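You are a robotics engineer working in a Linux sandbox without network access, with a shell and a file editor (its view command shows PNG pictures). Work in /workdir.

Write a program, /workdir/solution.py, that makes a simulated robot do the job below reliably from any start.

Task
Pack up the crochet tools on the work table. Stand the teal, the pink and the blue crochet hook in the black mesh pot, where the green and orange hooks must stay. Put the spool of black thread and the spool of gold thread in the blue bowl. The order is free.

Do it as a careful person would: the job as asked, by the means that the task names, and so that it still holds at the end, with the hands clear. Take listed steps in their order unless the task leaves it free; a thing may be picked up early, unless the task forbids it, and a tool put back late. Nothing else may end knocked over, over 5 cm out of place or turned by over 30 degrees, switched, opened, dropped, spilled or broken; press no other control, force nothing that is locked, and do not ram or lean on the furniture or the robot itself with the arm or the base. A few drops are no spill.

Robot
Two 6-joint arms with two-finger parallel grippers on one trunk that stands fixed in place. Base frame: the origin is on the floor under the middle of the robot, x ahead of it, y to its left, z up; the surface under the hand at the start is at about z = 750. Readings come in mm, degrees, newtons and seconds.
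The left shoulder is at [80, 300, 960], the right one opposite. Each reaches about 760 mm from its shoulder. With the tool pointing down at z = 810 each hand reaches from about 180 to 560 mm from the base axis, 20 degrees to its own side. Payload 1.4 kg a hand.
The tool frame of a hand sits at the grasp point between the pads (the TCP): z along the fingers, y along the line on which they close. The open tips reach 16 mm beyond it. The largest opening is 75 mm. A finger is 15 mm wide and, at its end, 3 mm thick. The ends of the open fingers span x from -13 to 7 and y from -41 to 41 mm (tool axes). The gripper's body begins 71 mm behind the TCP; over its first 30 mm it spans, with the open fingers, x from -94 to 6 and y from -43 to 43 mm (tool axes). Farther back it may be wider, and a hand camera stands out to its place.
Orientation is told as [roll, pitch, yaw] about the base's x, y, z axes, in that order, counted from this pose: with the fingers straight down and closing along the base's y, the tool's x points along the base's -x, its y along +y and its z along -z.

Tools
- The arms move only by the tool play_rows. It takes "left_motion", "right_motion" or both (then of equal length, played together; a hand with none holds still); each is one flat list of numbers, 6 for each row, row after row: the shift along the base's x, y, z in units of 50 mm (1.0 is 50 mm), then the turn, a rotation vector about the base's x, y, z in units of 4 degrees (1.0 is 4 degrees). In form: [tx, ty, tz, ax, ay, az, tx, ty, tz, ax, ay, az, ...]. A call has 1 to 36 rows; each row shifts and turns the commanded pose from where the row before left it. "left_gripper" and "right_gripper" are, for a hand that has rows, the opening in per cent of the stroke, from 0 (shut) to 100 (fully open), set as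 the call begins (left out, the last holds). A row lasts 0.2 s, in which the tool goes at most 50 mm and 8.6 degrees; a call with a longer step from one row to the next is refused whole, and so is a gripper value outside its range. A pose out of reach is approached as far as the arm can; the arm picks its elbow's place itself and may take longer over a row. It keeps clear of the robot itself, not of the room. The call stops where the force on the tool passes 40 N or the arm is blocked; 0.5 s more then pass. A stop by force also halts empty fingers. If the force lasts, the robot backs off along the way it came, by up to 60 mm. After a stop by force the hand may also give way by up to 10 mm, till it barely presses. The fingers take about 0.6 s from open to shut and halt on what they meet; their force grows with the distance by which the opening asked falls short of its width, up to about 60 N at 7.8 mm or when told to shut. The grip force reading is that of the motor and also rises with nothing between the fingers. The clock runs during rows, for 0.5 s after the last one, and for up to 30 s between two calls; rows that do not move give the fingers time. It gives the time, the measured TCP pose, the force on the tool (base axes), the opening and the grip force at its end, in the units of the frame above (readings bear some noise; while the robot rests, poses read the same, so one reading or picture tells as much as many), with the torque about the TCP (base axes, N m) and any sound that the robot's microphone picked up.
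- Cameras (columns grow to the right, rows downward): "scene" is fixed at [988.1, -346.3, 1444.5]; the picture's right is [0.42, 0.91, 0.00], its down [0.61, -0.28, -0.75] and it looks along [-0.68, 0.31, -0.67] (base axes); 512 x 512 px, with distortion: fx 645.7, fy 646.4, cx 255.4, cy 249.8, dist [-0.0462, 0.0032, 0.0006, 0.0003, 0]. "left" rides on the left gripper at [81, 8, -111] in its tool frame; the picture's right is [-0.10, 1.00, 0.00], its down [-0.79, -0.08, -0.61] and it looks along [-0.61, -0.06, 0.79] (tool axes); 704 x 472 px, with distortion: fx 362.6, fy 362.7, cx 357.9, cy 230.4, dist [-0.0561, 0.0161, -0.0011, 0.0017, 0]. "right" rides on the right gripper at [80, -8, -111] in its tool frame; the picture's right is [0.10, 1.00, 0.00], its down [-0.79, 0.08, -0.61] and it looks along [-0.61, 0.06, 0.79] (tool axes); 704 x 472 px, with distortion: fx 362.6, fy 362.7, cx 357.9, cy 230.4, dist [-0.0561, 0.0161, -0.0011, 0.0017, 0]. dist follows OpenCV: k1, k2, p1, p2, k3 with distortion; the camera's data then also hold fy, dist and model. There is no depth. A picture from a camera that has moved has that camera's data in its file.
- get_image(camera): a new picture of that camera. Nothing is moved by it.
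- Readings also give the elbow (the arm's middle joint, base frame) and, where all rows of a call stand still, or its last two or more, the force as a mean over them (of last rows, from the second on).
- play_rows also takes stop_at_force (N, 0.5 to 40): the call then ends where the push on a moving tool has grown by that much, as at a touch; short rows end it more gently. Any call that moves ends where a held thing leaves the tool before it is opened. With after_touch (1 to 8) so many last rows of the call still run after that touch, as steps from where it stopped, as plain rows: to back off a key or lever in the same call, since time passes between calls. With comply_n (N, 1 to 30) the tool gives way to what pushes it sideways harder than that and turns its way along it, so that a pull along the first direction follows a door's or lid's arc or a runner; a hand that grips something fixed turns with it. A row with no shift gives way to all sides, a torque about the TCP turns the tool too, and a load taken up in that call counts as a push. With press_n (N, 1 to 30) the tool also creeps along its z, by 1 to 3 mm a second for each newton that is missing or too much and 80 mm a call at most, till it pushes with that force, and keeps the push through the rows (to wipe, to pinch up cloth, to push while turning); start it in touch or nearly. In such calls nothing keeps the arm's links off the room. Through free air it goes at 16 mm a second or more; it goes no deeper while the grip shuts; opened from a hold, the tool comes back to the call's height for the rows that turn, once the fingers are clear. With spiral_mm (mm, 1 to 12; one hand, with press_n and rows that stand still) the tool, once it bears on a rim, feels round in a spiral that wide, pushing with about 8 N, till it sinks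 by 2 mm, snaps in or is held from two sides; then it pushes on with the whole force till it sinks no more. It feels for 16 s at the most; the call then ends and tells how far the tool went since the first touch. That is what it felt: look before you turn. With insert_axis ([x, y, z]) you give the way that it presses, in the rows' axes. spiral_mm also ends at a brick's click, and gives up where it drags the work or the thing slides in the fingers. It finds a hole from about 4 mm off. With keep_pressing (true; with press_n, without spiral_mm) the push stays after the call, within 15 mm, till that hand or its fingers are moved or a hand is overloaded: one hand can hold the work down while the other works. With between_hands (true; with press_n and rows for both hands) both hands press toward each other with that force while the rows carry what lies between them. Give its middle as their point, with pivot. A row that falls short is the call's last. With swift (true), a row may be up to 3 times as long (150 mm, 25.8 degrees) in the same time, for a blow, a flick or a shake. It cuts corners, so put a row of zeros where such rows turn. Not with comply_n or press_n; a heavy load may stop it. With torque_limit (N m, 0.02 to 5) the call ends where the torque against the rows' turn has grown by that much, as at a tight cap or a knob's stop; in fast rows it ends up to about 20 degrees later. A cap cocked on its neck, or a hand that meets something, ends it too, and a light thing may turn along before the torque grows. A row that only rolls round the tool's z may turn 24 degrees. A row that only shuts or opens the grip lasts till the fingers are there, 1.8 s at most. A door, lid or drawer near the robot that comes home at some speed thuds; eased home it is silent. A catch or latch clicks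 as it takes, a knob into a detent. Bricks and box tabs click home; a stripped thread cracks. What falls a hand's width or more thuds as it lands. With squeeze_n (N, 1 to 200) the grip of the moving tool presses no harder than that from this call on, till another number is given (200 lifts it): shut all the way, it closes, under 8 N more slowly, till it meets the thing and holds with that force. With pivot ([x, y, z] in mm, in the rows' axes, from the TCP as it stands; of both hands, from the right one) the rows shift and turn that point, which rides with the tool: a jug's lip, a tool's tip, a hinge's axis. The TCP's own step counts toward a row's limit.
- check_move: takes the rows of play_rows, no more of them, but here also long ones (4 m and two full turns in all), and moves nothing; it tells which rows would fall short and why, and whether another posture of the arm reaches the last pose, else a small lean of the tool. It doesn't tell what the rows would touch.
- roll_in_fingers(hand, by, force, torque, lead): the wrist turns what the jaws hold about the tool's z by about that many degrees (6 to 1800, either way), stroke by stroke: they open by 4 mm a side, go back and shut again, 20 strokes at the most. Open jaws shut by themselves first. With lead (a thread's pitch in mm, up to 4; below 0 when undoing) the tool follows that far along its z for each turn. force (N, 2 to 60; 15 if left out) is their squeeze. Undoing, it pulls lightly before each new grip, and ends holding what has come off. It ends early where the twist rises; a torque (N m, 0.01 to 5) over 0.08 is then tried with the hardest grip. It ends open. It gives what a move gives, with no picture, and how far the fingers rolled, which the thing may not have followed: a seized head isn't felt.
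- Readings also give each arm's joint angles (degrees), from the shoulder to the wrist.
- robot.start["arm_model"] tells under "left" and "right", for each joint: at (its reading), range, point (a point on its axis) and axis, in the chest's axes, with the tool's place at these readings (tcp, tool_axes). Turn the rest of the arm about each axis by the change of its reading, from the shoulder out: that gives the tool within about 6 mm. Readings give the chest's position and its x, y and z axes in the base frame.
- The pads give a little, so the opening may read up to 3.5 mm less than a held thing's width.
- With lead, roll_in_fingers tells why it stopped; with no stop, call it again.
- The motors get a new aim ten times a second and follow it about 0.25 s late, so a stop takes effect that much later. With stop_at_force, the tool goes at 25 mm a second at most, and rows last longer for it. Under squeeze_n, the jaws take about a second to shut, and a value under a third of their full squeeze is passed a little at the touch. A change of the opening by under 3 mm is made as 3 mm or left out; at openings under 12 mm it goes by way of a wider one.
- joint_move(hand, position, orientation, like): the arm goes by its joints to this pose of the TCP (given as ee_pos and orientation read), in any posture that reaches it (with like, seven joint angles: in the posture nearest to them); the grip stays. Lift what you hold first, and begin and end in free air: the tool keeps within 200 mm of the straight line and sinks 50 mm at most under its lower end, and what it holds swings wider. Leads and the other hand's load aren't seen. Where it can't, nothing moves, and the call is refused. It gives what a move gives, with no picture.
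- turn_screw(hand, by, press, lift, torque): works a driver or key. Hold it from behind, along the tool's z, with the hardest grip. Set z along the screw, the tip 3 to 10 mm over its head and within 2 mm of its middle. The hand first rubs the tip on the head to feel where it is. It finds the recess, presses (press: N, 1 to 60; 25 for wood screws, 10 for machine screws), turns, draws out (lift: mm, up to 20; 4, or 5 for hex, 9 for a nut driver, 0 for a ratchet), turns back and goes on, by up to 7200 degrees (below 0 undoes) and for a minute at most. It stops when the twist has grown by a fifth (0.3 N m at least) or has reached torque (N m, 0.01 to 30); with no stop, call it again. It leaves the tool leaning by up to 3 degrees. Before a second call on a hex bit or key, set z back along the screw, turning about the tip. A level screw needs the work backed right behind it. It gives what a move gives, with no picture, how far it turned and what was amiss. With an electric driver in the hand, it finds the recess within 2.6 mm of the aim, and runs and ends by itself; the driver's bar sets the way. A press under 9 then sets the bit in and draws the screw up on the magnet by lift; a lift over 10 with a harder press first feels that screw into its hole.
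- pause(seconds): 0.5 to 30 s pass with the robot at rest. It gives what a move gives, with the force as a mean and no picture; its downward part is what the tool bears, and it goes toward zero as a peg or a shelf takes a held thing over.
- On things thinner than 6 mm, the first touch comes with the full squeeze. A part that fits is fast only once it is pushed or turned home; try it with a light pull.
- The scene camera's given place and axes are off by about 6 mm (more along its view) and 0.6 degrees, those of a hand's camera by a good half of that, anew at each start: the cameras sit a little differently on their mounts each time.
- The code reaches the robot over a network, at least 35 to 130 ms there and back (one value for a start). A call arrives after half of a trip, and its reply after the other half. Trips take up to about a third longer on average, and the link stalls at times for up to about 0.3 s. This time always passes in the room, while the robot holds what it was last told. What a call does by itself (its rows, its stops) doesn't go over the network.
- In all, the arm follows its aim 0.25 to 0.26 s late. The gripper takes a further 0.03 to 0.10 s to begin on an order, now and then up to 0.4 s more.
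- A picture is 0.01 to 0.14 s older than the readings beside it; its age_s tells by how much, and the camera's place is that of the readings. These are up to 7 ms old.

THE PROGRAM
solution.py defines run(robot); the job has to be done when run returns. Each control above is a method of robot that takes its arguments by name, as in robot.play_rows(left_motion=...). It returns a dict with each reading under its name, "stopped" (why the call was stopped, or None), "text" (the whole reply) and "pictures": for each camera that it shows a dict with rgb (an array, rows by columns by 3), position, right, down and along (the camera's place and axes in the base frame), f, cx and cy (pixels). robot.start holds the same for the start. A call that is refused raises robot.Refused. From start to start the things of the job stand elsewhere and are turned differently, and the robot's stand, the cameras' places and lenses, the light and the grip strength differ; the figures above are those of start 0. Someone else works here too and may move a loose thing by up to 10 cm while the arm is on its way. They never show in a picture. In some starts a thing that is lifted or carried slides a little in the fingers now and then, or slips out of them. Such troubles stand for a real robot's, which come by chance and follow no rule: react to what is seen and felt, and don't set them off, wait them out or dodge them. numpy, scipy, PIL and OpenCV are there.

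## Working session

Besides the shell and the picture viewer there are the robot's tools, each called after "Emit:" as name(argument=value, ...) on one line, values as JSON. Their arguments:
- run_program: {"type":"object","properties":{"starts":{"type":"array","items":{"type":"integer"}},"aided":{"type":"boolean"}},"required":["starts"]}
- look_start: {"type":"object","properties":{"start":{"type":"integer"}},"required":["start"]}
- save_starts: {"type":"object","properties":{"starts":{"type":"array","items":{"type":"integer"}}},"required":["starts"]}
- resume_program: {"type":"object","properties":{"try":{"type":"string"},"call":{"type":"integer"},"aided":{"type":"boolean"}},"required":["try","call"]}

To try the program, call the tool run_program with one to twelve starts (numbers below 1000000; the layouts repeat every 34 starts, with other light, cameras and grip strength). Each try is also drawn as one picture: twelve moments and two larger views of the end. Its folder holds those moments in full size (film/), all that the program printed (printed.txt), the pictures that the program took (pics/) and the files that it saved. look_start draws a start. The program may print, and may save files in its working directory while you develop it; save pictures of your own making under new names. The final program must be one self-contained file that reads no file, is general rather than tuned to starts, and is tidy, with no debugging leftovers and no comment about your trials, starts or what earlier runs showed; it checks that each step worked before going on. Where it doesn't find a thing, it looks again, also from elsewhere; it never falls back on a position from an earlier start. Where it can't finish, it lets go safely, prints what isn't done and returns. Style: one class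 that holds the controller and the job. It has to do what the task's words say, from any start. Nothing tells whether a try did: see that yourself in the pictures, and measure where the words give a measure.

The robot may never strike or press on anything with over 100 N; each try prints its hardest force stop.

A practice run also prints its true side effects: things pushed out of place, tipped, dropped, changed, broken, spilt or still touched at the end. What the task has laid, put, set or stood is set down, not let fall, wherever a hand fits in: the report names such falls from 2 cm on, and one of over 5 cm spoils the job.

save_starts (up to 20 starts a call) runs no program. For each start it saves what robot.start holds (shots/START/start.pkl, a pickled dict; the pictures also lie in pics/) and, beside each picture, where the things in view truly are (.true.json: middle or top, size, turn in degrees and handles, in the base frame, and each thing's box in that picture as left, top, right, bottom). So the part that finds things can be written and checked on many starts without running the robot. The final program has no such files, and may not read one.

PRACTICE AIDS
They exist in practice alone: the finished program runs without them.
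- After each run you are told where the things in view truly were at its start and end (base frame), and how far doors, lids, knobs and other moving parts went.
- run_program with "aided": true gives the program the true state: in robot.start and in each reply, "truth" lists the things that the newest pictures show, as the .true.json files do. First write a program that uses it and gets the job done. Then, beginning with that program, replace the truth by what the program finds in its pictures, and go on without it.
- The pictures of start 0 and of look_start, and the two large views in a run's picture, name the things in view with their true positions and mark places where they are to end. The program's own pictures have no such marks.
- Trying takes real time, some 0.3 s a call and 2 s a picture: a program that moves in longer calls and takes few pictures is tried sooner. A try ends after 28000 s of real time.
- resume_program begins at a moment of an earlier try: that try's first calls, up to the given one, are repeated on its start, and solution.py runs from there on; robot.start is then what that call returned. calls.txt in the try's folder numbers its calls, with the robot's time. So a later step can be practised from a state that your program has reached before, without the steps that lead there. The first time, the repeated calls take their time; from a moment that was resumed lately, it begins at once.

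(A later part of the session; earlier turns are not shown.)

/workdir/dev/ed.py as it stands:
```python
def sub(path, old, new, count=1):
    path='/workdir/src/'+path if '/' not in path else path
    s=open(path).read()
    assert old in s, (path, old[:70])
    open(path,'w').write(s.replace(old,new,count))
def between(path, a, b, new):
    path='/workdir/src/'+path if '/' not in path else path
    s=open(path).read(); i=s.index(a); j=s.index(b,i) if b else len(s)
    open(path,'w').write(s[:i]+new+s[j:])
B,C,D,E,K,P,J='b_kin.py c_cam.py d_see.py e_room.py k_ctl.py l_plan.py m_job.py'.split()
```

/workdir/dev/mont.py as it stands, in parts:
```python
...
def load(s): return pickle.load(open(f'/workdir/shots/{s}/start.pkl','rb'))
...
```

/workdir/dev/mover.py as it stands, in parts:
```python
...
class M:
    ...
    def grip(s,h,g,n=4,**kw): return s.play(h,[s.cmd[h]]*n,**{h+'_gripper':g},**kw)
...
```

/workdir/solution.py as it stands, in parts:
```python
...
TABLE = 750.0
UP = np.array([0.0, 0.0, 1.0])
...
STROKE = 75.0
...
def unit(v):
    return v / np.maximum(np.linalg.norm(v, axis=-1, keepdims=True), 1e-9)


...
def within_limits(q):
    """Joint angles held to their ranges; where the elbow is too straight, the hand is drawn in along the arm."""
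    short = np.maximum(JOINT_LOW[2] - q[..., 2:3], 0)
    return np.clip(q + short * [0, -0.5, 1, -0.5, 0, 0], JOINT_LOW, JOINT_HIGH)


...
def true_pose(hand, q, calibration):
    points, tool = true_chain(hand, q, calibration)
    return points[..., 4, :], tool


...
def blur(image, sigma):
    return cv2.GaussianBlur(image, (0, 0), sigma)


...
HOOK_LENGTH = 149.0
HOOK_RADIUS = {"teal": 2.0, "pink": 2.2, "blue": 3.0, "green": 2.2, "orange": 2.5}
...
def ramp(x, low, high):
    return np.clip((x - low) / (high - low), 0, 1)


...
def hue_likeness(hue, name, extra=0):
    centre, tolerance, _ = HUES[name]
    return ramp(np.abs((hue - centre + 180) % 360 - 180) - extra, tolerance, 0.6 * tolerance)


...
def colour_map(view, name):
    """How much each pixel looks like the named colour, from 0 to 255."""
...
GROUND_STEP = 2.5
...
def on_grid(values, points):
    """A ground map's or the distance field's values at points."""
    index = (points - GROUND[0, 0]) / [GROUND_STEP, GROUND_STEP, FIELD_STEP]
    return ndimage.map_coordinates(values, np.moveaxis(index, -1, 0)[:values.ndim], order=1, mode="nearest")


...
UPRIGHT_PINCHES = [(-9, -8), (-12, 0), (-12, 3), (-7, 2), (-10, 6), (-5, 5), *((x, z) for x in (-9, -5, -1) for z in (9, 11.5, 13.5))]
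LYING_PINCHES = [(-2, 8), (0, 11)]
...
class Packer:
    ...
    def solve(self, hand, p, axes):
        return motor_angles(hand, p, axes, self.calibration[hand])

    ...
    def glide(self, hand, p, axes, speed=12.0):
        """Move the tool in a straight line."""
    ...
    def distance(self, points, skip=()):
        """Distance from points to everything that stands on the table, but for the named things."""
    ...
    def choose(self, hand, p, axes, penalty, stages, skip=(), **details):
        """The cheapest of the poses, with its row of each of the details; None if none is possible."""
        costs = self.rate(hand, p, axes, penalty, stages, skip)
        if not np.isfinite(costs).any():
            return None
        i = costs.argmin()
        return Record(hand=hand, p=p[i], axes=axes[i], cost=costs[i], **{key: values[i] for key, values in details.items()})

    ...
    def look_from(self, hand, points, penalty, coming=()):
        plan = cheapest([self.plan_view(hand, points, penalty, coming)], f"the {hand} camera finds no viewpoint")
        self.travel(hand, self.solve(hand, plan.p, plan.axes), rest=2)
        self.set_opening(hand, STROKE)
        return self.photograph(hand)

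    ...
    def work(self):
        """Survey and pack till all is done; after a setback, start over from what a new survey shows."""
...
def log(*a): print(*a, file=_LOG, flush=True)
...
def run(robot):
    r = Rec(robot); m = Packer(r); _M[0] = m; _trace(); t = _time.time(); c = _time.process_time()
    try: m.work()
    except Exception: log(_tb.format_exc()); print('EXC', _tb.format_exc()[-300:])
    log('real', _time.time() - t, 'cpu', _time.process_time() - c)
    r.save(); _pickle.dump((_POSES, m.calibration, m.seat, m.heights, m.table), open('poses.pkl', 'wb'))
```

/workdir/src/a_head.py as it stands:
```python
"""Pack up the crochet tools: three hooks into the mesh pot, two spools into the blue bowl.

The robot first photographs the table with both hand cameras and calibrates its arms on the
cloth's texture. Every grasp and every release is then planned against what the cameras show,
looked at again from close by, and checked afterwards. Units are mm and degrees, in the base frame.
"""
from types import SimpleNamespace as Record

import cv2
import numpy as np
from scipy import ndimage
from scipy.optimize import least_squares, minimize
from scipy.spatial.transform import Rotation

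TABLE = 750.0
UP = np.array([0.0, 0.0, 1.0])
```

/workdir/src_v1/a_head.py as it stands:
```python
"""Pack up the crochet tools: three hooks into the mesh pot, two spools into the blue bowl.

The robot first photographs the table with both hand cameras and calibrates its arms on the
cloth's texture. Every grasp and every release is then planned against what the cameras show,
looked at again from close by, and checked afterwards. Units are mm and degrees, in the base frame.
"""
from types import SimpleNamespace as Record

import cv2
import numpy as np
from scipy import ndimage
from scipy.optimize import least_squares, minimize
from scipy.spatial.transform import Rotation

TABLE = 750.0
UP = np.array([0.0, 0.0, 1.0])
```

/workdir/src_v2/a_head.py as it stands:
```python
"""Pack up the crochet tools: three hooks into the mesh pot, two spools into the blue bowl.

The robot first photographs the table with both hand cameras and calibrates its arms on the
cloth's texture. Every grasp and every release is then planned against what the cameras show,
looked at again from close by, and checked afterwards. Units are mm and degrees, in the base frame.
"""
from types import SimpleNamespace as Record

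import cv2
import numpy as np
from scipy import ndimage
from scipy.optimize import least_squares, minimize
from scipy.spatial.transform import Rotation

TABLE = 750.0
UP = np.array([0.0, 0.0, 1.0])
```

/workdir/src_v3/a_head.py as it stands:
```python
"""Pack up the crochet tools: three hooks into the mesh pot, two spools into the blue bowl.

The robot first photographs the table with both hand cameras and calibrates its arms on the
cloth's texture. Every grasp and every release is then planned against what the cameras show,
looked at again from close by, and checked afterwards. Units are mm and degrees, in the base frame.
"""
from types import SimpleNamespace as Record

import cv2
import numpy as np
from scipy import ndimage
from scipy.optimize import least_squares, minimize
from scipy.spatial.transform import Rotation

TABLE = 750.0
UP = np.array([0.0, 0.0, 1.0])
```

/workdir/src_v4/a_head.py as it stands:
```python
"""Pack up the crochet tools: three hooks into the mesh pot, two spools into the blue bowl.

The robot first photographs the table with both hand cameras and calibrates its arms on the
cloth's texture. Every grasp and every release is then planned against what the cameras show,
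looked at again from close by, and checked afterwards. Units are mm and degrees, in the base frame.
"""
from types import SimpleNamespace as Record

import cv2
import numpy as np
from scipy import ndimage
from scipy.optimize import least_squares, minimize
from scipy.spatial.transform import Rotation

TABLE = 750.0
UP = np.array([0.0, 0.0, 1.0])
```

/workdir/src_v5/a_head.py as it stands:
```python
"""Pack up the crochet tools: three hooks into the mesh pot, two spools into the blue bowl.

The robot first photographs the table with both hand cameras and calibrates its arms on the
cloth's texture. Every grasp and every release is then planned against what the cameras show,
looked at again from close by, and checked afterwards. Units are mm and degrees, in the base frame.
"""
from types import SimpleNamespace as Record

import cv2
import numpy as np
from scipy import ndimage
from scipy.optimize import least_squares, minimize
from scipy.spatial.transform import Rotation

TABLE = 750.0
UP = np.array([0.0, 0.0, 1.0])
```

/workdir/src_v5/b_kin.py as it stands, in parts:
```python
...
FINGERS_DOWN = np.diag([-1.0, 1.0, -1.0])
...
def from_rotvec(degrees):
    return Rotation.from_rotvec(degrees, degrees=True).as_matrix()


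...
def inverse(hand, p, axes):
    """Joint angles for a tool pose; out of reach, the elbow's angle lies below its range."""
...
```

```bash
cd /workdir/dev; cat > t48.py <<'E'
from core import *
np.set_printoptions(precision=2)
for spec in sys.argv[1:]:
    d,a,b=spec.split(':'); start,calls=pickle.load(open('/workdir/runs/'+d+'/rec.pkl','rb')); h='right'
    def pose(r): return np.array(r[h+'_ee_pos'],float), Rotation.from_euler('xyz',r[h+'_orientation'],degrees=True).as_matrix()@FINGERS_DOWN
    p,ax=pose(start); print(d)
    for i,(n,kw,r) in enumerate(calls,1):
        rows=np.reshape(kw.get(h+'_motion',[]),(-1,6))
        for row in rows: p=p+50*row[:3]; ax=from_rotvec(4*row[3:])@ax
        if int(a)<=i<=int(b) and h+'_ee_pos' in r:
            qc=inverse(h,p,ax); q=inverse(h,*pose(r))
            print(i,n[:4],len(rows),'t %.1f'%r['clock'],'cmd',qc[1:4],'act-cmd',(q-qc),'dz %.1f'%(pose(r)[0][2]-p[2]),'w',r[h+'_gripper_width'])
E
python t48.py 041_start216:37:48 041_start114:40:46 041_start182:41:50 033_start46:41:48
```

```text
041_start216
37 play 28 t 105.5 cmd [ 77.91  44.96 -21.11] act-cmd [-0.16 -0.75  0.37 -0.58  0.25  0.21] dz 8.6 w 60.1
38 play 3 t 106.8 cmd [ 78.16  44.9  -20.05] act-cmd [-0.07 -0.64 -0.22 -0.23  0.21  0.15] dz 10.8 w 60.1
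40 play 4 t 117.5 cmd [ 78.16  44.9  -20.05] act-cmd [-0.08 -0.44 -0.63  0.05  0.13  0.12] dz 10.4 w 45.9
41 play 6 t 119.3 cmd [ 81.22  44.47 -22.29] act-cmd [ 0.12 -1.22 -0.01  0.39  0.49  0.44] dz 13.7 w 45.9
42 play 7 t 121.4 cmd [ 85.45  38.52 -19.95] act-cmd [ 0.26 -1.37  1.55 -1.1   0.57  0.49] dz 8.8 w 45.9
43 play 6 t 123.2 cmd [ 90.02  30.   -16.19] act-cmd [ 0.27 -1.48  1.35 -0.55  0.6   0.3 ] dz 9.8 w 45.9
45 play 5 t 125.3 cmd [ 90.08  30.   -16.52] act-cmd [-0.01 -0.76 -0.03 -0.08  0.05 -0.17] dz 10.4 w 45.9
46 play 7 t 132.1 cmd [ 90.08  30.   -16.52] act-cmd [ 0.03 -0.51  1.2  -0.81  0.3   0.04] dz -0.2 w 0.3
47 play 5 t 133.7 cmd [ 90.08  30.   -16.52] act-cmd [ 0.04 -0.51  1.17 -0.78  0.31  0.04] dz -0.1 w 0.3
48 play 4 t 135.6 cmd [ 90.08  30.   -16.52] act-cmd [ 0.01 -0.61  1.41 -0.99  0.24  0.04] dz 0.1 w 46.2
041_start114
40 play 4 t 113.6 cmd [ 78.18  43.73 -17.78] act-cmd [-0.11 -0.87  0.28 -0.31  0.17  0.02] dz 10.0 w 46.0
41 play 6 t 115.4 cmd [ 81.58  42.87 -20.63] act-cmd [ 0.18 -0.94  0.56  0.58  0.48 -0.33] dz 5.2 w 46.0
42 play 6 t 117.2 cmd [ 85.15  37.36 -18.83] act-cmd [ 0.27 -1.01  0.54 -0.47  0.61  0.06] dz 10.2 w 46.0
43 play 6 t 118.9 cmd [ 89.44  30.48 -15.71] act-cmd [ 0.17 -0.7   0.32 -0.35  0.28  0.33] dz 7.5 w 46.0
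45 play 5 t 120.8 cmd [ 89.69  30.   -15.55] act-cmd [-0.29 -0.68  0.07 -0.05 -0.35  0.38] dz 8.2 w 46.0
46 play 7 t 124.0 cmd [ 89.69  30.   -15.55] act-cmd [-0.03 -0.07 -1.27 -1.88 -0.52  0.07] dz 18.9 w 20.7
041_start182
41 play 4 t 113.2 cmd [ 77.11  45.07 -20.59] act-cmd [-0.07  0.68 -0.34  0.34 -0.01  0.06] dz -7.2 w 45.9
42 play 6 t 115.0 cmd [ 81.19  42.65 -21.97] act-cmd [-0.1  -0.81  0.37  0.2  -0.02  0.11] dz 6.4 w 45.9
43 play 7 t 117.0 cmd [ 85.26  37.29 -19.68] act-cmd [ 0.2  -0.85  0.58 -0.84  0.21  0.22] dz 9.4 w 45.9
44 play 6 t 118.7 cmd [ 89.63  30.26 -16.49] act-cmd [ 0.35 -1.11  1.55 -1.11  0.58  0.24] dz 5.7 w 45.9
46 play 4 t 120.5 cmd [ 89.87  30.   -16.79] act-cmd [ 0.17 -0.64 -0.11 -0.08  0.28  0.15] dz 9.3 w 45.9
47 play 3 t 121.6 cmd [ 90.25  30.   -17.28] act-cmd [ 0.01 -0.33  0.15 -0.58  0.05  0.1 ] dz 5.3 w 45.9
48 play 3 t 123.0 cmd [ 88.99  30.   -16.45] act-cmd [-0.09  0.34  0.43 -0.24  0.08  0.14] dz -7.0 w 45.9
49 play 3 t 124.2 cmd [ 89.23  30.   -17.43] act-cmd [-0.1   0.36  0.39  0.02  0.16  0.13] dz -8.0 w 45.9
50 play 7 t 128.0 cmd [ 89.23  30.   -17.43] act-cmd [-0.14  0.54 -0.38  0.19 -0.16  0.12] dz -4.7 w 19.2
033_start46
41 play 4 t 103.0 cmd [ 77.15  43.67 -17.58] act-cmd [-0.07 -0.23 -0.38  0.42 -0.05 -0.43] dz 4.6 w 46.0
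42 play 6 t 104.9 cmd [ 81.03  42.86 -20.8 ] act-cmd [-0.05 -0.88 -0.48  0.94 -0.1  -0.07] dz 11.3 w 46.0
43 play 7 t 106.9 cmd [ 84.27  38.88 -19.53] act-cmd [ 0.27 -0.85  0.33 -0.45  0.52  0.35] dz 9.7 w 46.0
44 play 6 t 108.7 cmd [ 88.18  32.28 -16.61] act-cmd [ 0.34 -1.41  1.4  -0.96  0.64  0.27] dz 10.1 w 46.0
46 play 7 t 113.6 cmd [ 88.18  32.28 -16.61] act-cmd [ 0.15 -0.82  0.61 -0.19  0.04  0.14] dz 6.1 w 0.0
47 play 5 t 115.2 cmd [ 88.18  32.28 -16.61] act-cmd [ 0.14 -0.8   0.62 -0.21  0.03  0.14] dz 5.9 w 0.0
48 play 4 t 117.0 cmd [ 88.18  32.28 -16.61] act-cmd [ 0.13 -1.02  1.1  -0.49  0.13  0.16] dz 5.8 w 46.4
```

```bash
cd /workdir; cat > dev/final.py <<'E'
import glob, re, ast
parts = [open(f).read().strip('\n') for f in sorted(glob.glob('/workdir/src/*.py'))]
text = parts[0]
for part in parts[1:]:
    gap = '\n\n' if part.startswith('    ') or text.rstrip().split('\n')[-1].startswith('UP =') else '\n\n\n'
    text += gap + part
text += '\n\n\ndef run(robot):\n    Packer(robot).work()\n'
open('/workdir/solution.py', 'w').write(text)
tree = ast.parse(text)
names = {}
for n in ast.walk(tree):
    if isinstance(n, (ast.FunctionDef, ast.ClassDef)): names[n.name] = n.lineno
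for n in tree.body:
    if isinstance(n, ast.Assign):
        for t in ast.walk(n.targets[0]):
            if isinstance(t, ast.Name): names[t.id] = n.lineno
    if isinstance(n, (ast.Import, ast.ImportFrom)):
        for a in n.names: names[a.asname or a.name] = n.lineno
print('unused:', [k for k in names if len(re.findall(r'\b' + k + r'\b', text)) < 2])
for f in ast.walk(tree):
    if isinstance(f, ast.FunctionDef):
        stored = {x.id for x in ast.walk(f) if isinstance(x, ast.Name) and isinstance(x.ctx, ast.Store)} | {a.arg for a in f.args.args}
        loaded = {x.id for x in ast.walk(f) if isinstance(x, ast.Name) and isinstance(x.ctx, ast.Load)}
        left = stored - loaded - {'_', 'self'}
        if left: print('unused in', f.name, left)
attrs = set(re.findall(r'self\.(\w+)', text))
print('attrs used once:', [a for a in attrs if len(re.findall(r'\.' + a + r'\b', text)) < 2 and a not in names])
L = text.split('\n'); print(len(L), 'lines; longest', sorted(((len(l), i + 1) for i, l in enumerate(L)), reverse=True)[:14])
print([l for l in L if re.search(r'print\(|open\(|pickle|truth|debug|TODO', l)])
E
python dev/final.py; sed -n 30,377p src/d_see.py
```

```text
unused: ['run', '__init__', 'minimize']
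attrs used once: []
1853 lines; longest [(149, 1327), (146, 1313), (145, 1688), (144, 892), (144, 721), (144, 428), (143, 1362), (141, 1360), (140, 1517), (140, 1253), (138, 1651), (138, 1321), (136, 436), (135, 1741)]
['                print(f"Looking again, because {setback}.")', '            print(f"The hands could not be brought clear: {setback}.")', '        print(f"Not done, or not seen in its place: {\', \'.join(left)}." if left else "All is packed.")']

def seen_at(view, pixels):
    return sample(1 - view.hidden, pixels) > 0


def hue_likeness(hue, name, extra=0):
    centre, tolerance, _ = HUES[name]
    return ramp(np.abs((hue - centre + 180) % 360 - 180) - extra, tolerance, 0.6 * tolerance)


def thin_line(view, name):
    """A thin hook pales in front of something bright; there it is told by how it differs from its background."""
    behind = cv2.medianBlur(np.minimum(view.colour, 255).astype(np.uint8), 13)
    change = view.colour - behind
    pale = (behind.min(2) > 1.5 * view.level) & (np.ptp(behind, axis=2) < 0.3 * behind.max(2))
    hue = cv2.cvtColor(change + 255, cv2.COLOR_RGB2HSV)[..., 0]
    return pale * hue_likeness(hue, name, 6) * ramp(np.minimum(np.ptp(change, axis=2), -change.min(2)), 16, 30)


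def colour_map(view, name):
    """How much each pixel looks like the named colour, from 0 to 255."""
    if name not in view.maps:
        hue, saturation, value = cv2.split(cv2.cvtColor(view.colour, cv2.COLOR_RGB2HSV))
        level = min(view.level, 60)
        if name == "white":
            red, _, blue = cv2.split(view.colour)
            likeness = ramp(value / level, 1.6, 2.6) * ramp(saturation, 0.45, 0.33) * ramp(red / (blue + 1), 0.8, 0.92)
        elif name == "black":
            likeness = ramp(view.colour[..., 1] / level, 2.0, 1.3) * (1 - colour_map(view, "gold") / 255) * (1 - colour_map(view, "bowl") / 255)
        elif name == "wire":
            grey = np.log(view.colour.min(2) + 10)
            likeness = ramp(cv2.morphologyEx(grey, cv2.MORPH_TOPHAT, np.ones((9, 9))), 0.1, 0.7)
        elif name == "clutter":
            likeness = np.maximum(ramp(value / view.level, 2.0, 2.6), ramp(saturation * value / (value + 30), 0.2, 0.3))
        else:
            least = HUES[name][2]
            likeness = hue_likeness(hue, name) * ramp(saturation / least, 0.6, 1.2) * ramp(saturation * value / level / least, 0.5, 1.5)
        if name in HOOK_RADIUS:
            # Leave out the faint glow that a hook casts on the cloth, and fill in the highlight along its middle.
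            chroma = likeness * saturation * value
            likeness *= ramp(chroma / (cv2.dilate(chroma, np.ones((21, 21))) + 1e-3), 0.15, 0.4)
            likeness = cv2.morphologyEx(np.maximum(likeness, thin_line(view, name)), cv2.MORPH_CLOSE, np.ones((7, 7)))
        view.maps[name] = (255.49 * likeness * (1 - view.hidden)).astype(np.uint8)
    return view.maps[name]


def look_up(view, name, points):
    """A colour's likeness (0 to 1) at points in space, and whether the view shows them."""
    pixels = project(view, points)
    return sample(colour_map(view, name), pixels) / np.float32(255), seen_at(view, pixels)


def ring(radius, count):
    angles = np.linspace(0, 2 * np.pi, count, endpoint=False)
    return radius * np.column_stack([np.cos(angles), np.sin(angles), np.zeros(count)])


def pixel_span(view, points):
    return np.linalg.norm(points - view.place, axis=-1, keepdims=True) / view.lens[0, 0]


def ridge(views, name, points, direction):
    """Mean contrast of a hook's colour against both sides of it, and the weight of the views that show it."""
    total, weight = 0.0, 0.0
    for view in views:
        span = pixel_span(view, points)
        aslant = np.cross(direction, unit(points - view.place))
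        across = unit(aslant)
        core, seen = look_up(view, name, points + 0.5 * HOOK_RADIUS[name] * np.multiply.outer([-1, 1], across))
        sides, _ = look_up(view, name, points + np.multiply.outer([-1, 1], across * (HOOK_RADIUS[name] + 3 + 2 * span)))
        share = seen.all(0) * np.linalg.norm(aslant, axis=-1) / (0.7 + span[..., 0])
        total, weight = total + share * np.maximum(core.mean(0) - sides.max(0), 0), weight + share
    return total / np.maximum(weight, 1e-6), weight


def hook_cloud(views, name, plane, inside):
    """Points where a hook's colour is seen: on a plane, or else at the depth on which the views agree."""
    cloud = [np.zeros((0, 3))]
    for view in views:
        mask = (colour_map(view, name) > 127).astype(np.uint8)
        depth = cv2.distanceTransform(mask, cv2.DIST_L2, 3)
        pixels = np.argwhere((depth > 0) & (depth >= cv2.dilate(depth, np.ones((3, 3)))))[:, ::-1]
        if len(pixels):
            directions = rays(view, pixels[::len(pixels) // 200 + 1])
            if plane:
                cloud.append(meet_plane(view.place, directions, *plane))
            else:
                points = view.place + directions[:, None] * np.arange(60.0, 620, 2)[:, None] * (1 + (view.name == "scene"))
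                votes = sum(look_up(other, name, points)[0] for other in views if other is not view) * inside(points)
                best = votes.argmax(1)
                cloud.append(points[np.arange(len(best)), best][votes.max(1) > 0.5])
    cloud = np.vstack(cloud)
    return cloud[inside(cloud)]


def centre_hook(views, name, ends, plane, slack):
    """Shift a hook's ends sideways onto the middle of its colour in all views, within about slack of a plane if given."""
    t = np.linspace(0.04, 0.96, 24)[:, None]
    taps = np.linspace(-1, 1, 17)[:, None]
    for reach in (5.0, 3.5, 3.0):
        direction, points = unit(ends[1] - ends[0]), ends[0] + t * (ends[1] - ends[0])
        free = frame(direction, [0.01, 0, 1])[:, 1:].T
        rows, offsets = [0.15 * np.eye(4)], [np.zeros(4)]
        if plane:
            rows.append(np.kron(np.eye(2), free @ plane[1]) * 1.5 / slack)
            offsets.append((plane[0] - ends) @ plane[1] * 1.5 / slack)
        for view in views:
            span = pixel_span(view, points)
            across, offset = unit(np.cross(direction, points - view.place)), taps * (HOOK_RADIUS[name] + reach)
            values, seen = look_up(view, name, points + offset[..., None] * across)
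            weight = seen.all(0) * ramp(values.max(0) - values[[0, -1]].max(0), 0.2, 0.7) / (0.5 + span[:, 0])
            rows.append(weight[:, None] * np.hstack([(1 - t) * across @ free.T, t * across @ free.T]))
            offsets.append(weight * (values * offset).sum(0) / (values.sum(0) + 1e-6))
        ends = ends + np.linalg.lstsq(np.vstack(rows), np.concatenate(offsets), rcond=None)[0].reshape(2, -1) @ free
    return ends


def slide_hook(views, name, middles, directions, step, focus=0, resting=False):
    """For each line, the stretch of a hook's length that shows its colour best: middles, scores, shares seen.

    The higher the focus, the more the stretch goes by the end that is seen best. In doubt, a resting hook stands on the floor.
    """
    along = np.arange(-HOOK_LENGTH, HOOK_LENGTH, step)
    contrast, weight = ridge(views, name, middles[:, None] + along[:, None] * directions[:, None], directions[:, None])
    seen = np.minimum(weight / 0.4, 1)
    gain = (contrast - 0.2) * seen
    vote, gain, share = (ndimage.uniform_filter1d(v, int(HOOK_LENGTH / step), mode="constant")
                         for v in (gain * (weight / (weight.max() + 1e-6)) ** focus, gain, seen))
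    rise = directions[:, 2:]
    afloat = middles[:, 2:] + along * rise - HOOK_LENGTH / 2 * np.abs(rise) - POT_FLOOR - 2
    best = (vote + 0.08 * resting * (np.abs(rise) > 0.5) * np.exp(-(afloat / 8) ** 2) - 1e-6 * np.abs(along)).argmax(1)
    rows = np.arange(len(best))
    return middles + along[best, None] * directions, gain[rows, best] + 0.2 * share[rows, best], share[rows, best]


def fit_hook(views, name, ends, plane=None, slack=0.05):
    """The match for a hook that is nearest to the given ends."""
    ends = centre_hook(views, name, ends, plane, slack)
    direction = unit(ends[1:] - ends[:1])
    middle, score, share = slide_hook(views, name, ends.mean(0)[None], direction, 0.5, focus=4, resting=not plane)
    return Record(ends=middle + np.outer([-0.5, 0.5], HOOK_LENGTH * direction), score=score[0], share=share[0])


def find_hook(views, name, inside, plane=None, slack=0.05):
    """The best match for a hook among the points that inside() accepts, on a plane (point, normal) if given."""
    cloud = hook_cloud(views, name, plane, inside)
    if len(cloud) < 6:
        return None
    a, b = cloud[np.random.default_rng(0).integers(len(cloud), size=(2, 3000))]
    keep = np.flatnonzero(np.abs(np.linalg.norm(a - b, axis=1) - 85) < 65)[:500]
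    if not len(keep):
        return None
    middles, directions = (a + b)[keep] / 2, unit(a - b)[keep]
    middles, scores, _ = slide_hook(views, name, middles, directions, 7.0)
    lines = [middles[i] + np.outer([-0.5, 0.5], HOOK_LENGTH * directions[i]) for i in np.argsort(-scores)[:4]]
    return best_of([fit_hook(views, name, ends, plane, slack) for ends in lines], 0)


def find_leaning_hook(views, name, pot):
    """The best match for a hook that stands at the edge of the pot's floor and leans on its rim; one view is enough for it."""
    feet, rests = combinations(pot + ring(POT_RADIUS - 5, 60) + UP * (POT_FLOOR + 2 - POT_RIM), pot + ring(POT_RADIUS - 4, 60))
    directions = unit(rests - feet)[:, None]
    points = feet[:, None] + np.linspace(0, HOOK_LENGTH, 20)[:, None] * directions
    return fit_hook(views, name, points[ridge(views, name, points, directions)[0].mean(1).argmax(), [0, -1]])


def spool_score(views, name, middles, axes):
    """How well spools of the named thread match the views: two pale flanges that stand out, and thread between them."""
    patches = [("white", [(27, 0, 0), (27, 7.5, 0), (27, -7.5, 0), (27, 5, 6), (27, 5, -6), (27, -4, 7), (27, -4, -7)]),
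               ("white", [(27, 0, 13.5), (27, 0, -13.5), (30, -9, 9), (30, -9, -9), (30, -12.5, 0)]),
               ("white", [(-26.5, 10, 0), (-26.5, 8, 6), (-26.5, 8, -6)]),
               ("white", [(-32, 12, 0), (-27, 3, 14), (-27, 3, -14)]),
               (name, [(t, 8, s) for t in (-17, -6, 6, 17) for s in (-4, 4)]),
               ("gold", [(t, 0, s) for t in (-12, 8) for s in (-14, 14)])]
    total, weight = 0.0, 0.0
    for view in views:
        toward = unit(view.place - middles)
        local = frame(axes * np.where(((toward + 0.5 * UP) * axes).sum(-1, keepdims=True) < 0, -1, 1), toward)
        values, seen = zip(*(look_up(view, colour, carry(middles, local, np.array(points))) for colour, points in patches))
        share = seen[0].all(1) * (seen[4].mean(1) > 0.2) / (0.7 + pixel_span(view, middles)[:, 0])
        total += share * np.array([v.sum(1) / np.maximum(s.sum(1), 1) for v, s in zip(values, seen)])
        weight += share
    disc, around, flange, beyond, thread, beside = total / (weight + 1e-6)
    hidden_foot = 0.55 * np.abs(axes[:, 2])
    return (np.maximum(disc - 0.75 * around, 0) * ramp(thread - 0.7 * beside, 0.05, 0.7)
            * (hidden_foot + (1 - hidden_foot) * ramp(flange - beyond, 0.05, 0.5)) * weight / (weight + 0.07 * len(views)))


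def find_spool(views, name, floor, inside, tilts=(0,), earlier=()):
    """The best match for a spool that rests on a floor at one of the tilts, its middle accepted by inside().

    What already matched in the earlier views belongs to the clutter and is discounted.
    """
    def score(middles, axes):
        scores = spool_score(views, name, middles, axes)
        return scores - spool_score(earlier, name, middles, axes) if earlier else scores

    def paleness(pictures, points):
        values, seen = sum(np.array(look_up(view, "white", points)) for view in pictures)
        return values / np.maximum(seen, 1)

    starts = []
    for tilt in tilts:
        axis = turn(1, tilt) @ UP
        flanges = table_grid(3.0 if tilt else 2.5) + UP * (floor - TABLE + axis @ [SPOOL_RADIUS, 0, SPOOL_LENGTH - 1])
        flanges = flanges[paleness(views, flanges) > (0.25 if tilt > 60 else 0.5)]
        if earlier and len(flanges):
            flanges = flanges[paleness(earlier, flanges) < 0.5]
        axes = turn(2, np.arange(0, 360, 15 if tilt else 360)) @ axis
        middles, axes = (flanges[:, None] - 27 * axes).reshape(-1, 3), np.tile(axes, (len(flanges), 1))
        middles, axes = middles[inside(middles)], axes[inside(middles)]
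        if len(middles):
            scores = score(middles, axes)
            starts.append((scores.max() * (1 if tilt else 1.25), middles[scores.argmax()], axes[scores.argmax()]))
    if not starts:
        return None
    _, middle, axis = max(starts, key=lambda start: start[0])
    loose = axis[2] < 0.999
    trials = np.random.default_rng(0).uniform(-1, 1, (2, 1500 if loose else 150, 3))
    for span in (5.0, 3.5, 2.5):
        middles, axes = middle + span * trials[0] * [1, 1, loose], from_rotvec(3 * span * trials[1] * loose) @ axis
        scores = score(middles, axes)
        weights = np.exp((scores - scores.max()) / 0.03)
        middle, axis = weights @ middles / weights.sum(), unit(weights @ axes)
    return Record(ends=middle + np.outer([-0.5, 0.5], SPOOL_LENGTH * axis), score=scores.max())


def aim_at_spool(view, name, ends):
    """A spool shifted across the line of sight to where one view shows it."""
    middle, axis = ends.mean(0), unit(ends[1:] - ends[:1])
    across = frame(middle - view.place, [0.01, 0, 1])[:, 1:]
    for span in (10.0, 3.0):
        middles = middle + np.column_stack(combinations(*[np.linspace(-span, span, 15)] * 2)) @ across.T
        scores = spool_score([view], name, middles, np.repeat(axis, len(middles), 0))
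        weights = np.exp((scores - scores.max()) / 0.04)
        middle = weights @ middles / weights.sum()
    return Record(ends=ends + middle - ends.mean(0), score=scores.max())


def range_spool(view, middle):
    """A standing spool's middle, from its edges in one close view; its size there tells its distance."""
    toward, height = unit((view.place - middle) * [1, 1, 0]), view.place[2] - middle[2]
    arc, side = turn(2, np.linspace(-63, 63, 9)) @ toward, np.cross(UP, toward)
    rims = [(-SPOOL_RADIUS if s * height > 28 else SPOOL_RADIUS, 28 * s) for s in (1, -1)]
    rims += [(THREAD_RADIUS if s * height < 23 else SPOOL_RADIUS, 23 * s) for s in (1, -1)]
    flanks = [(THREAD_RADIUS, z) for z in np.linspace(-20, 20, 12)] + [(SPOOL_RADIUS, z) for z in (-26.5, -24.5, 24.5, 26.5)]
    outline = np.vstack([r * arc + z * UP for r, z in rims] + [s * r * side + z * UP for s in (1, -1) for r, z in flanks])
    across = np.repeat([UP, side], [len(rims) * len(arc), 2 * len(flanks)], 0) * pixel_span(view, middle)
    shifts = np.column_stack(combinations(np.linspace(-12, 12, 13), np.linspace(-6, 6, 41), np.linspace(-5, 5, 35)))
    middles = middle + shifts @ frame(middle - view.place, [0.01, 0, 1]).T
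    image = blur(np.log(view.colour + 12), 0.8)
    inner, outer = (sample(image, project(view, middles[:, None] + outline + k * across)) for k in (-1, 1))
    scores = np.sqrt(np.minimum(np.linalg.norm(inner - outer, axis=-1), 0.9)).mean(1)
    weights = np.exp((scores - scores.max()) / 0.008)
    return Record(middle=weights @ middles / weights.sum(), score=scores.max())


def best_of(matches, least):
    return max([match for match in matches if match and match.score > least], key=lambda match: match.score, default=None)


def rim_score(views, name, centres):
    """How well the views show a vessel's rim round each centre: the pot's as a pale line, the bowl's as its outline."""
    outward = ring(1, 60)
    points = centres[:, None] - 1.5 * UP + outward * (POT_RADIUS - 1.5 if name == "pot" else BOWL_RADIUS)
    usual = points.mean(0)
    total, weight = 0.0, 0.0
    for view in views:
        span, toward = pixel_span(view, usual), unit(view.place - usual)
        step = unit(np.cross(np.cross(UP, outward), toward)) * (1.5 + 2 * span)
        brightness = np.log(view.colour[..., 2] + 15)
        inner, middle, outer = (sample(brightness, project(view, points + k * step)) for k in (-1, 0, 1))
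        line, edge = 2 * middle - inner - outer, inner - outer
        seen = seen_at(view, project(view, usual)) & (toward[:, 2] > 0.38)
        if name == "bowl":
            line, edge, seen = edge, line, seen & ((toward * outward).sum(1) < 0.25 * toward[:, 2])
        share = seen / (0.7 + span[:, 0])
        total += (np.clip(line / 0.7, -1, 1) - np.minimum(np.abs(edge), 1) / 3) @ share
        weight += max(share.sum(), 20 / (0.7 + span.mean()) / len(views))
    return total / weight


def fit_rim(views, name, centre, directions):
    """A vessel's centre, shifted in the plane of two directions till its rim fits the views."""
    for span in (9.0, 1.5):
        centres = centre + np.column_stack(combinations(*[np.linspace(-span, span, 19)] * 2)) @ directions.T
        scores = rim_score(views, name, centres)
        weights = np.exp((scores - scores.max()) / 0.03)
        centre = weights @ centres / weights.sum()
    return Record(centre=centre, score=scores.max())


def find_vessel(views, name):
    """The circle at the rim's height that shows the vessel's colour just inside it and lacks it at other radii."""
    colour, height, radii = (("wire", POT_RIM, POT_RADIUS + np.array([-1.5, -8, 5])) if name == "pot" else
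                             ("bowl", BOWL_RIM, BOWL_RADIUS + np.array([-4, 3])))
    cells = table_grid(1.5) + UP * (height - TABLE)
    total, weight = sum(np.array(look_up(view, colour, cells)) / (0.7 + pixel_span(view, cells)[..., 0]) for view in views)
    mean = (total / (weight + 0.05)).astype(np.float32)
    distance = 1.5 * np.hypot(*np.mgrid[-45:46, -45:46])
    bands = np.exp(-((distance - radii[:, None, None]) / 1.8) ** 2)
    bands /= bands.sum((1, 2), keepdims=True)
    scores = cv2.filter2D(mean, -1, bands[0] - bands[1:].mean(0), borderType=cv2.BORDER_CONSTANT)
    return fit_rim(views, name, cells.reshape(-1, 3)[scores.argmax()], np.eye(3)[:, :2])


GROUND_STEP = 2.5
GROUND = table_grid(GROUND_STEP)


def measure_ground(views, shapes):
    """Heights of the clutter on the ground grid, and the table's outline; shapes are point sets to leave out.

    The room is swept level by level: a surface lies where the views agree on its texture.
    """
    layers = []
    for view in views:
        tops = np.zeros(view.hidden.shape, np.float32)
        for points in shapes:
            tops = np.maximum(tops, fill_hull(np.zeros_like(view.hidden), view, points) * np.float32(points[:, 2].max() - TABLE))
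        tops[view.hidden > 0] = np.inf
        layers.append((np.dstack([blur(np.log(view.colour.max(2) + 15), 0.7), tops == 0, colour_map(view, "clutter") / np.float32(255)]), tops))

    def level(height):
        total = energy = count = clutter = empty = 0.0
        for view, (layer, tops) in zip(views, layers):
            pixels = project(view, GROUND + UP * height)
            grey, seen, likeness = cv2.split(sample(layer, pixels))
            seen = (seen > 0.99).astype(np.float32)
            texture = (grey - blur(grey * seen, 2.4) / (blur(seen, 2.4) + 1e-4)) * seen
            texture /= np.sqrt(blur(texture ** 2, 2.4) + 1e-3)
            total, energy, count, clutter = total + texture, energy + texture ** 2, count + seen, clutter + likeness * seen
            empty = empty + sample(((tops > 0) & (tops < height + 3)).astype(np.float32), pixels)
        return blur((total ** 2 - energy) / np.maximum(count * (count - 1), 12), 2.4), clutter / np.maximum(count + empty, 1), count

    levels = np.arange(1.5, 125, 3)
    agreement, clutter, count = (np.array(part) for part in zip(*map(level, levels)))
    bare = cv2.morphologyEx(((clutter[0] < 0.3) & (count[0] > 1)).astype(np.uint8), cv2.MORPH_OPEN, np.ones((11, 11)))
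    parts = ndimage.label(bare)[0]
    cloth = (parts == 1 + np.bincount(parts.ravel())[1:].argmax()).astype(np.uint8)
    table = cv2.fillConvexPoly(np.zeros_like(cloth), cv2.convexHull(cv2.findNonZero(cloth)), 1) > 0
    scores = agreement * ramp(clutter, 0.35, 0.75) * ramp(count, 2, 5) - 0.08 * ramp(levels, 50, 80)[:, None, None]
    scores[0] = np.maximum(agreement[0], 0.1)
    heights = ndimage.grey_opening(ndimage.median_filter(levels[scores.argmax(0)] - levels[0], 5), 6)
    heights = np.maximum(heights + 1.5 * (heights > 0), 3.0 * ((clutter[0] > 0.4) & (count[0] > 1)))
    return heights * ndimage.binary_erosion(table, iterations=4), table
```

```bash
cd /workdir; grep -l EXC runs/0[2-4]*/printed.txt; sed -i 's/from scipy.optimize import least_squares, minimize/from scipy.optimize import least_squares/' src/a_head.py; awk 'length>135 {print FILENAME": "FNR": "$0}' src/*.py
```

```text
src/d_see.py: 58:             likeness = ramp(view.colour[..., 1] / level, 2.0, 1.3) * (1 - colour_map(view, "gold") / 255) * (1 - colour_map(view, "bowl") / 255)
src/d_see.py: 66:             likeness = hue_likeness(hue, name) * ramp(saturation / least, 0.6, 1.2) * ramp(saturation * value / level / least, 0.5, 1.5)
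src/d_see.py: 351:         layers.append((np.dstack([blur(np.log(view.colour.max(2) + 15), 0.7), tops == 0, colour_map(view, "clutter") / np.float32(255)]), tops))
src/k_ctl.py: 12: HOOK_STYLES = {(1, -20): 1.0, (1, 0): 0.0, (1, 12): 0.0, (1, 24): 0.5, (-1, 0): 0.0, (-1, 15): 0.3, (-1, 23): 0.6, (-1, 30): 1.0, (-1, 38): 2.5}
src/l_plan.py: 105:             (0, 15, 30, 40, 47, 53, 57, 61, *range(64, 87, 2)), range(-48, 49, 8), UPRIGHT_PINCHES if upright else LYING_PINCHES, (46, 34)))
src/l_plan.py: 165:         jaws = [(28, 0), (19, 0), (13, 0)] + [(opening, s * (opening / 2 - radius - gap)) for opening, gap in ((19, 4), (13, 2)) for s in (1, -1)]
src/l_plan.py: 173:         p = pinch - np.einsum("nij,nj->ni", axes, grip[:, 0] + stub[:, None] * unit(grip[:, 1] - grip[:, 0])) + jaw[:, 1:] * axes[:, :, 1]
src/l_plan.py: 179:         return self.choose(hand, p, axes, penalty, [(0, opening), (0, opening / 2 + radius), (0, 2 * radius), (30 * UP, opening), (70 * UP, STROKE)],
src/l_plan.py: 212:         ends = np.column_stack([x, y, 0 * x + TABLE + HOOK_RADIUS[name]])[:, None] + np.array([[-0.5], [0.5]]) * HOOK_LENGTH * along[:, None]
src/l_plan.py: 214:         room = np.minimum(self.distance(points, [name]), on_grid(GROUND_STEP * ndimage.distance_transform_edt(self.table), points) - 10).min(1)
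src/m_job.py: 122:         views.append(self.look_from("left", points, lambda sight: 6 * np.abs(sight @ first - 0.6) + 15 * np.maximum(sight[:, 2] + 0.55, 0)))
src/m_job.py: 256:             self.glide(hand, true_pose(hand, within_limits(self.solve(hand, goal, plan.axes)), self.calibration[hand])[0], plan.axes, 6.0)
src/m_job.py: 293:         drop = cheapest([self.plan_spool_drop(hand, name, self.load.ends, self.load.plan.upright)], f"no way into the bowl for the {name} spool")
```

```bash
cd /workdir/dev; python - <<'E'
from ed import *
sub(D,'''            likeness = ramp(view.colour[..., 1] / level, 2.0, 1.3) * (1 - colour_map(view, "gold") / 255) * (1 - colour_map(view, "bowl") / 255)
''','''            dark = ramp(view.colour[..., 1] / level, 2.0, 1.3)
            likeness = dark * (1 - colour_map(view, "gold") / 255) * (1 - colour_map(view, "bowl") / 255)
''')
sub(D,'''            likeness = hue_likeness(hue, name) * ramp(saturation / least, 0.6, 1.2) * ramp(saturation * value / level / least, 0.5, 1.5)
''','''            likeness = (hue_likeness(hue, name) * ramp(saturation / least, 0.6, 1.2)
                        * ramp(saturation * value / level / least, 0.5, 1.5))
''')
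sub(D,'''        layers.append((np.dstack([blur(np.log(view.colour.max(2) + 15), 0.7), tops == 0, colour_map(view, "clutter") / np.float32(255)]), tops))
''','''        brightness = blur(np.log(view.colour.max(2) + 15), 0.7)
        layers.append((np.dstack([brightness, tops == 0, colour_map(view, "clutter") / np.float32(255)]), tops))
''')
sub(K,'''(1, 24): 0.5, (-1, 0): 0.0,''','''(1, 24): 0.5,
               (-1, 0): 0.0,''')
sub(P,'''range(-48, 49, 8), UPRIGHT_PINCHES if upright else LYING_PINCHES, (46, 34)))''','''range(-48, 49, 8),
            UPRIGHT_PINCHES if upright else LYING_PINCHES, (46, 34)))''')
sub(P,'''        jaws = [(28, 0), (19, 0), (13, 0)] + [(opening, s * (opening / 2 - radius - gap)) for opening, gap in ((19, 4), (13, 2)) for s in (1, -1)]
''','''        jaws = [(28, 0), (19, 0), (13, 0)]
        jaws += [(opening, s * (opening / 2 - radius - gap)) for opening, gap in ((19, 4), (13, 2)) for s in (1, -1)]
''')
sub(P,'''        p = pinch - np.einsum("nij,nj->ni", axes, grip[:, 0] + stub[:, None] * unit(grip[:, 1] - grip[:, 0])) + jaw[:, 1:] * axes[:, :, 1]
''','''        held = grip[:, 0] + stub[:, None] * unit(grip[:, 1] - grip[:, 0])
        p = pinch - np.einsum("nij,nj->ni", axes, held) + jaw[:, 1:] * axes[:, :, 1]
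''')
sub(P,'''        return self.choose(hand, p, axes, penalty, [(0, opening), (0, opening / 2 + radius), (0, 2 * radius), (30 * UP, opening), (70 * UP, STROKE)],
                           [name], opening=opening,''','''        stages = [(0, opening), (0, opening / 2 + radius), (0, 2 * radius), (30 * UP, opening), (70 * UP, STROKE)]
        return self.choose(hand, p, axes, penalty, stages, [name],
                           opening=opening,''')
sub(P,'''        ends = np.column_stack([x, y, 0 * x + TABLE + HOOK_RADIUS[name]])[:, None] + np.array([[-0.5], [0.5]]) * HOOK_LENGTH * along[:, None]
''','''        middles = np.column_stack([x, y, 0 * x + TABLE + HOOK_RADIUS[name]])
        ends = middles[:, None] + np.array([[-0.5], [0.5]]) * HOOK_LENGTH * along[:, None]
''')
sub(P,'''        room = np.minimum(self.distance(points, [name]), on_grid(GROUND_STEP * ndimage.distance_transform_edt(self.table), points) - 10).min(1)
''','''        from_edge = on_grid(GROUND_STEP * ndimage.distance_transform_edt(self.table), points)
        room = np.minimum(self.distance(points, [name]), from_edge - 10).min(1)
''')
sub(J,'''self.look_from("left", points, lambda sight: 6 * np.abs(sight @ first''','''self.look_from(
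            "left", points, lambda sight: 6 * np.abs(sight @ first''')
sub(J,'''            self.glide(hand, true_pose(hand, within_limits(self.solve(hand, goal, plan.axes)), self.calibration[hand])[0], plan.axes, 6.0)
''','''            reachable = true_pose(hand, within_limits(self.solve(hand, goal, plan.axes)), self.calibration[hand])[0]
            self.glide(hand, reachable, plan.axes, 6.0)
''')
sub(J,'''self.load.plan.upright)], f"no way into the bowl''','''self.load.plan.upright)],
                        f"no way into the bowl''')
E
cd ..; python dev/final.py; grep -n -B3 -A2 '^ *# ------' solution.py | cut -c1-110 | grep -v '^--$' | head -90; tail -22 solution.py; cp solution.py final_v1.py
```

```text
unused: ['run', '__init__']
attrs used once: []
1866 lines; longest [(135, 1754), (134, 1757), (134, 1457), (134, 900), (133, 1623), (133, 1488), (132, 1321), (132, 1148), (132, 888), (132, 736), (130, 1471), (130, 1275), (129, 1563), (129, 1360)]
['                print(f"Looking again, because {setback}.")', '            print(f"The hands could not be brought clear: {setback}.")', '        print(f"Not done, or not seen in its place: {\', \'.join(left)}." if left else "All is packed.")']
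15-TABLE = 750.0
16-UP = np.array([0.0, 0.0, 1.0])
17-
18:# ---------------------------------------------------------------- the arms
19-
20-SIDE = {"left": 1, "right": -1}
145-    return q - joint_error(hand, q - calibration[:6], calibration)
146-
147-
148:# ---------------------------------------------------------------- cameras
149-
150-# Hull of one finger, measured from its pad, and the outlines of both as the left camera sees them.
247-    return place
248-
249-
250:# ---------------------------------------------------------------- registration on the cloth
251-
252-def table_grid(step):
368-    return arms
369-
370-
371:# ---------------------------------------------------------------- finding things
372-
373-HOOK_LENGTH = 149.0
748-    return heights * ndimage.binary_erosion(table, iterations=4), table
749-
750-
751:# ---------------------------------------------------------------- shapes and distances
752-
753-# Balls (x, y, z, radius) that fill a finger, measured from its pad, and the rest of the left hand.
881-    return pinch[..., None, :] + np.stack([-stub, HOOK_LENGTH - stub], -1)[..., None] * along[..., None, :
882-
883-
884:# ---------------------------------------------------------------- the controller and the job
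885-
886-# Viewpoints of the left hand (TCP, heading, pitch, bank); the right hand takes their mirror images.
938-        self.load = None
939-        self.chance = np.random.default_rng(0)
940-
941:    # ------------------------------------------------------------ readings
942-
943-    def read_pose(self, hand):
962-    def skeleton(self, hand, q):
963-        return true_chain(hand, q, self.calibration[hand])
964-
965:    # ------------------------------------------------------------ motion
966-
967-    def play(self, hand, path, **options):
1092-            self.opening[hand] = opening
1093-            self.play(hand, [self.command[hand]] * rows, **{hand + "_gripper": float(100 * opening / STRO
1094-
1095:    # ------------------------------------------------------------ pictures and calibration
1096-
1097-    def photograph(self, name):
1150-            own.hidden[:14], own.place = 1, np.zeros(3)
1151-            self.own_view[hand] = own
1152-
1153:    # ------------------------------------------------------------ planning
1154-
1155-    def distance(self, points, skip=()):
1403-                    plans.append(plan)
1404-        return min(plans, key=lambda plan: plan.cost, default=None)
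1405-
1406:    # ------------------------------------------------------------ what stands where
1407-
1408-    def is_home(self, name, ends):
1537-        if match:
1538-            self.things[name] = match.ends
1539-
1540:    # ------------------------------------------------------------ picking up and letting go
1541-
1542-    def hover(self, name, plan):
1644-        self.lower(plan)
1645-        self.release(plan.opening, 75 * UP)
1646-
1647:    # ------------------------------------------------------------ spools
1648-
1649-    def centre_on_spool(self, name, plan):
1709-        if not self.is_packed(name):
1710-            raise Setback(f"the {name} spool is not seen in the bowl")
1711-
1712:    # ------------------------------------------------------------ hooks
1713-
1714-    def take_hook(self, name):
1774-        if not self.is_packed(name):
1775-            raise Setback(f"the {name} hook is not seen standing in the pot")
1776-
1777:    # ------------------------------------------------------------ the job
1778-
1779-    def deliver(self):
                self.take_stock(views)
                self.pack()
                break
            except (Setback, ValueError) as setback:
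                print(f"Looking again, because {setback}.")
        self.finish()

    def finish(self):
        try:
            if self.load:
                self.recover()
            if self.load:
                self.put_down(self.load.plan)
            self.park()
        except Setback as setback:
            print(f"The hands could not be brought clear: {setback}.")
        left = [f"the {name} {kind(name)}" for name in SPOOLS + LOOSE_HOOKS + POT_HOOKS if not self.is_packed(name)]
        print(f"Not done, or not seen in its place: {', '.join(left)}." if left else "All is packed.")


def run(robot):
    Packer(robot).work()
```

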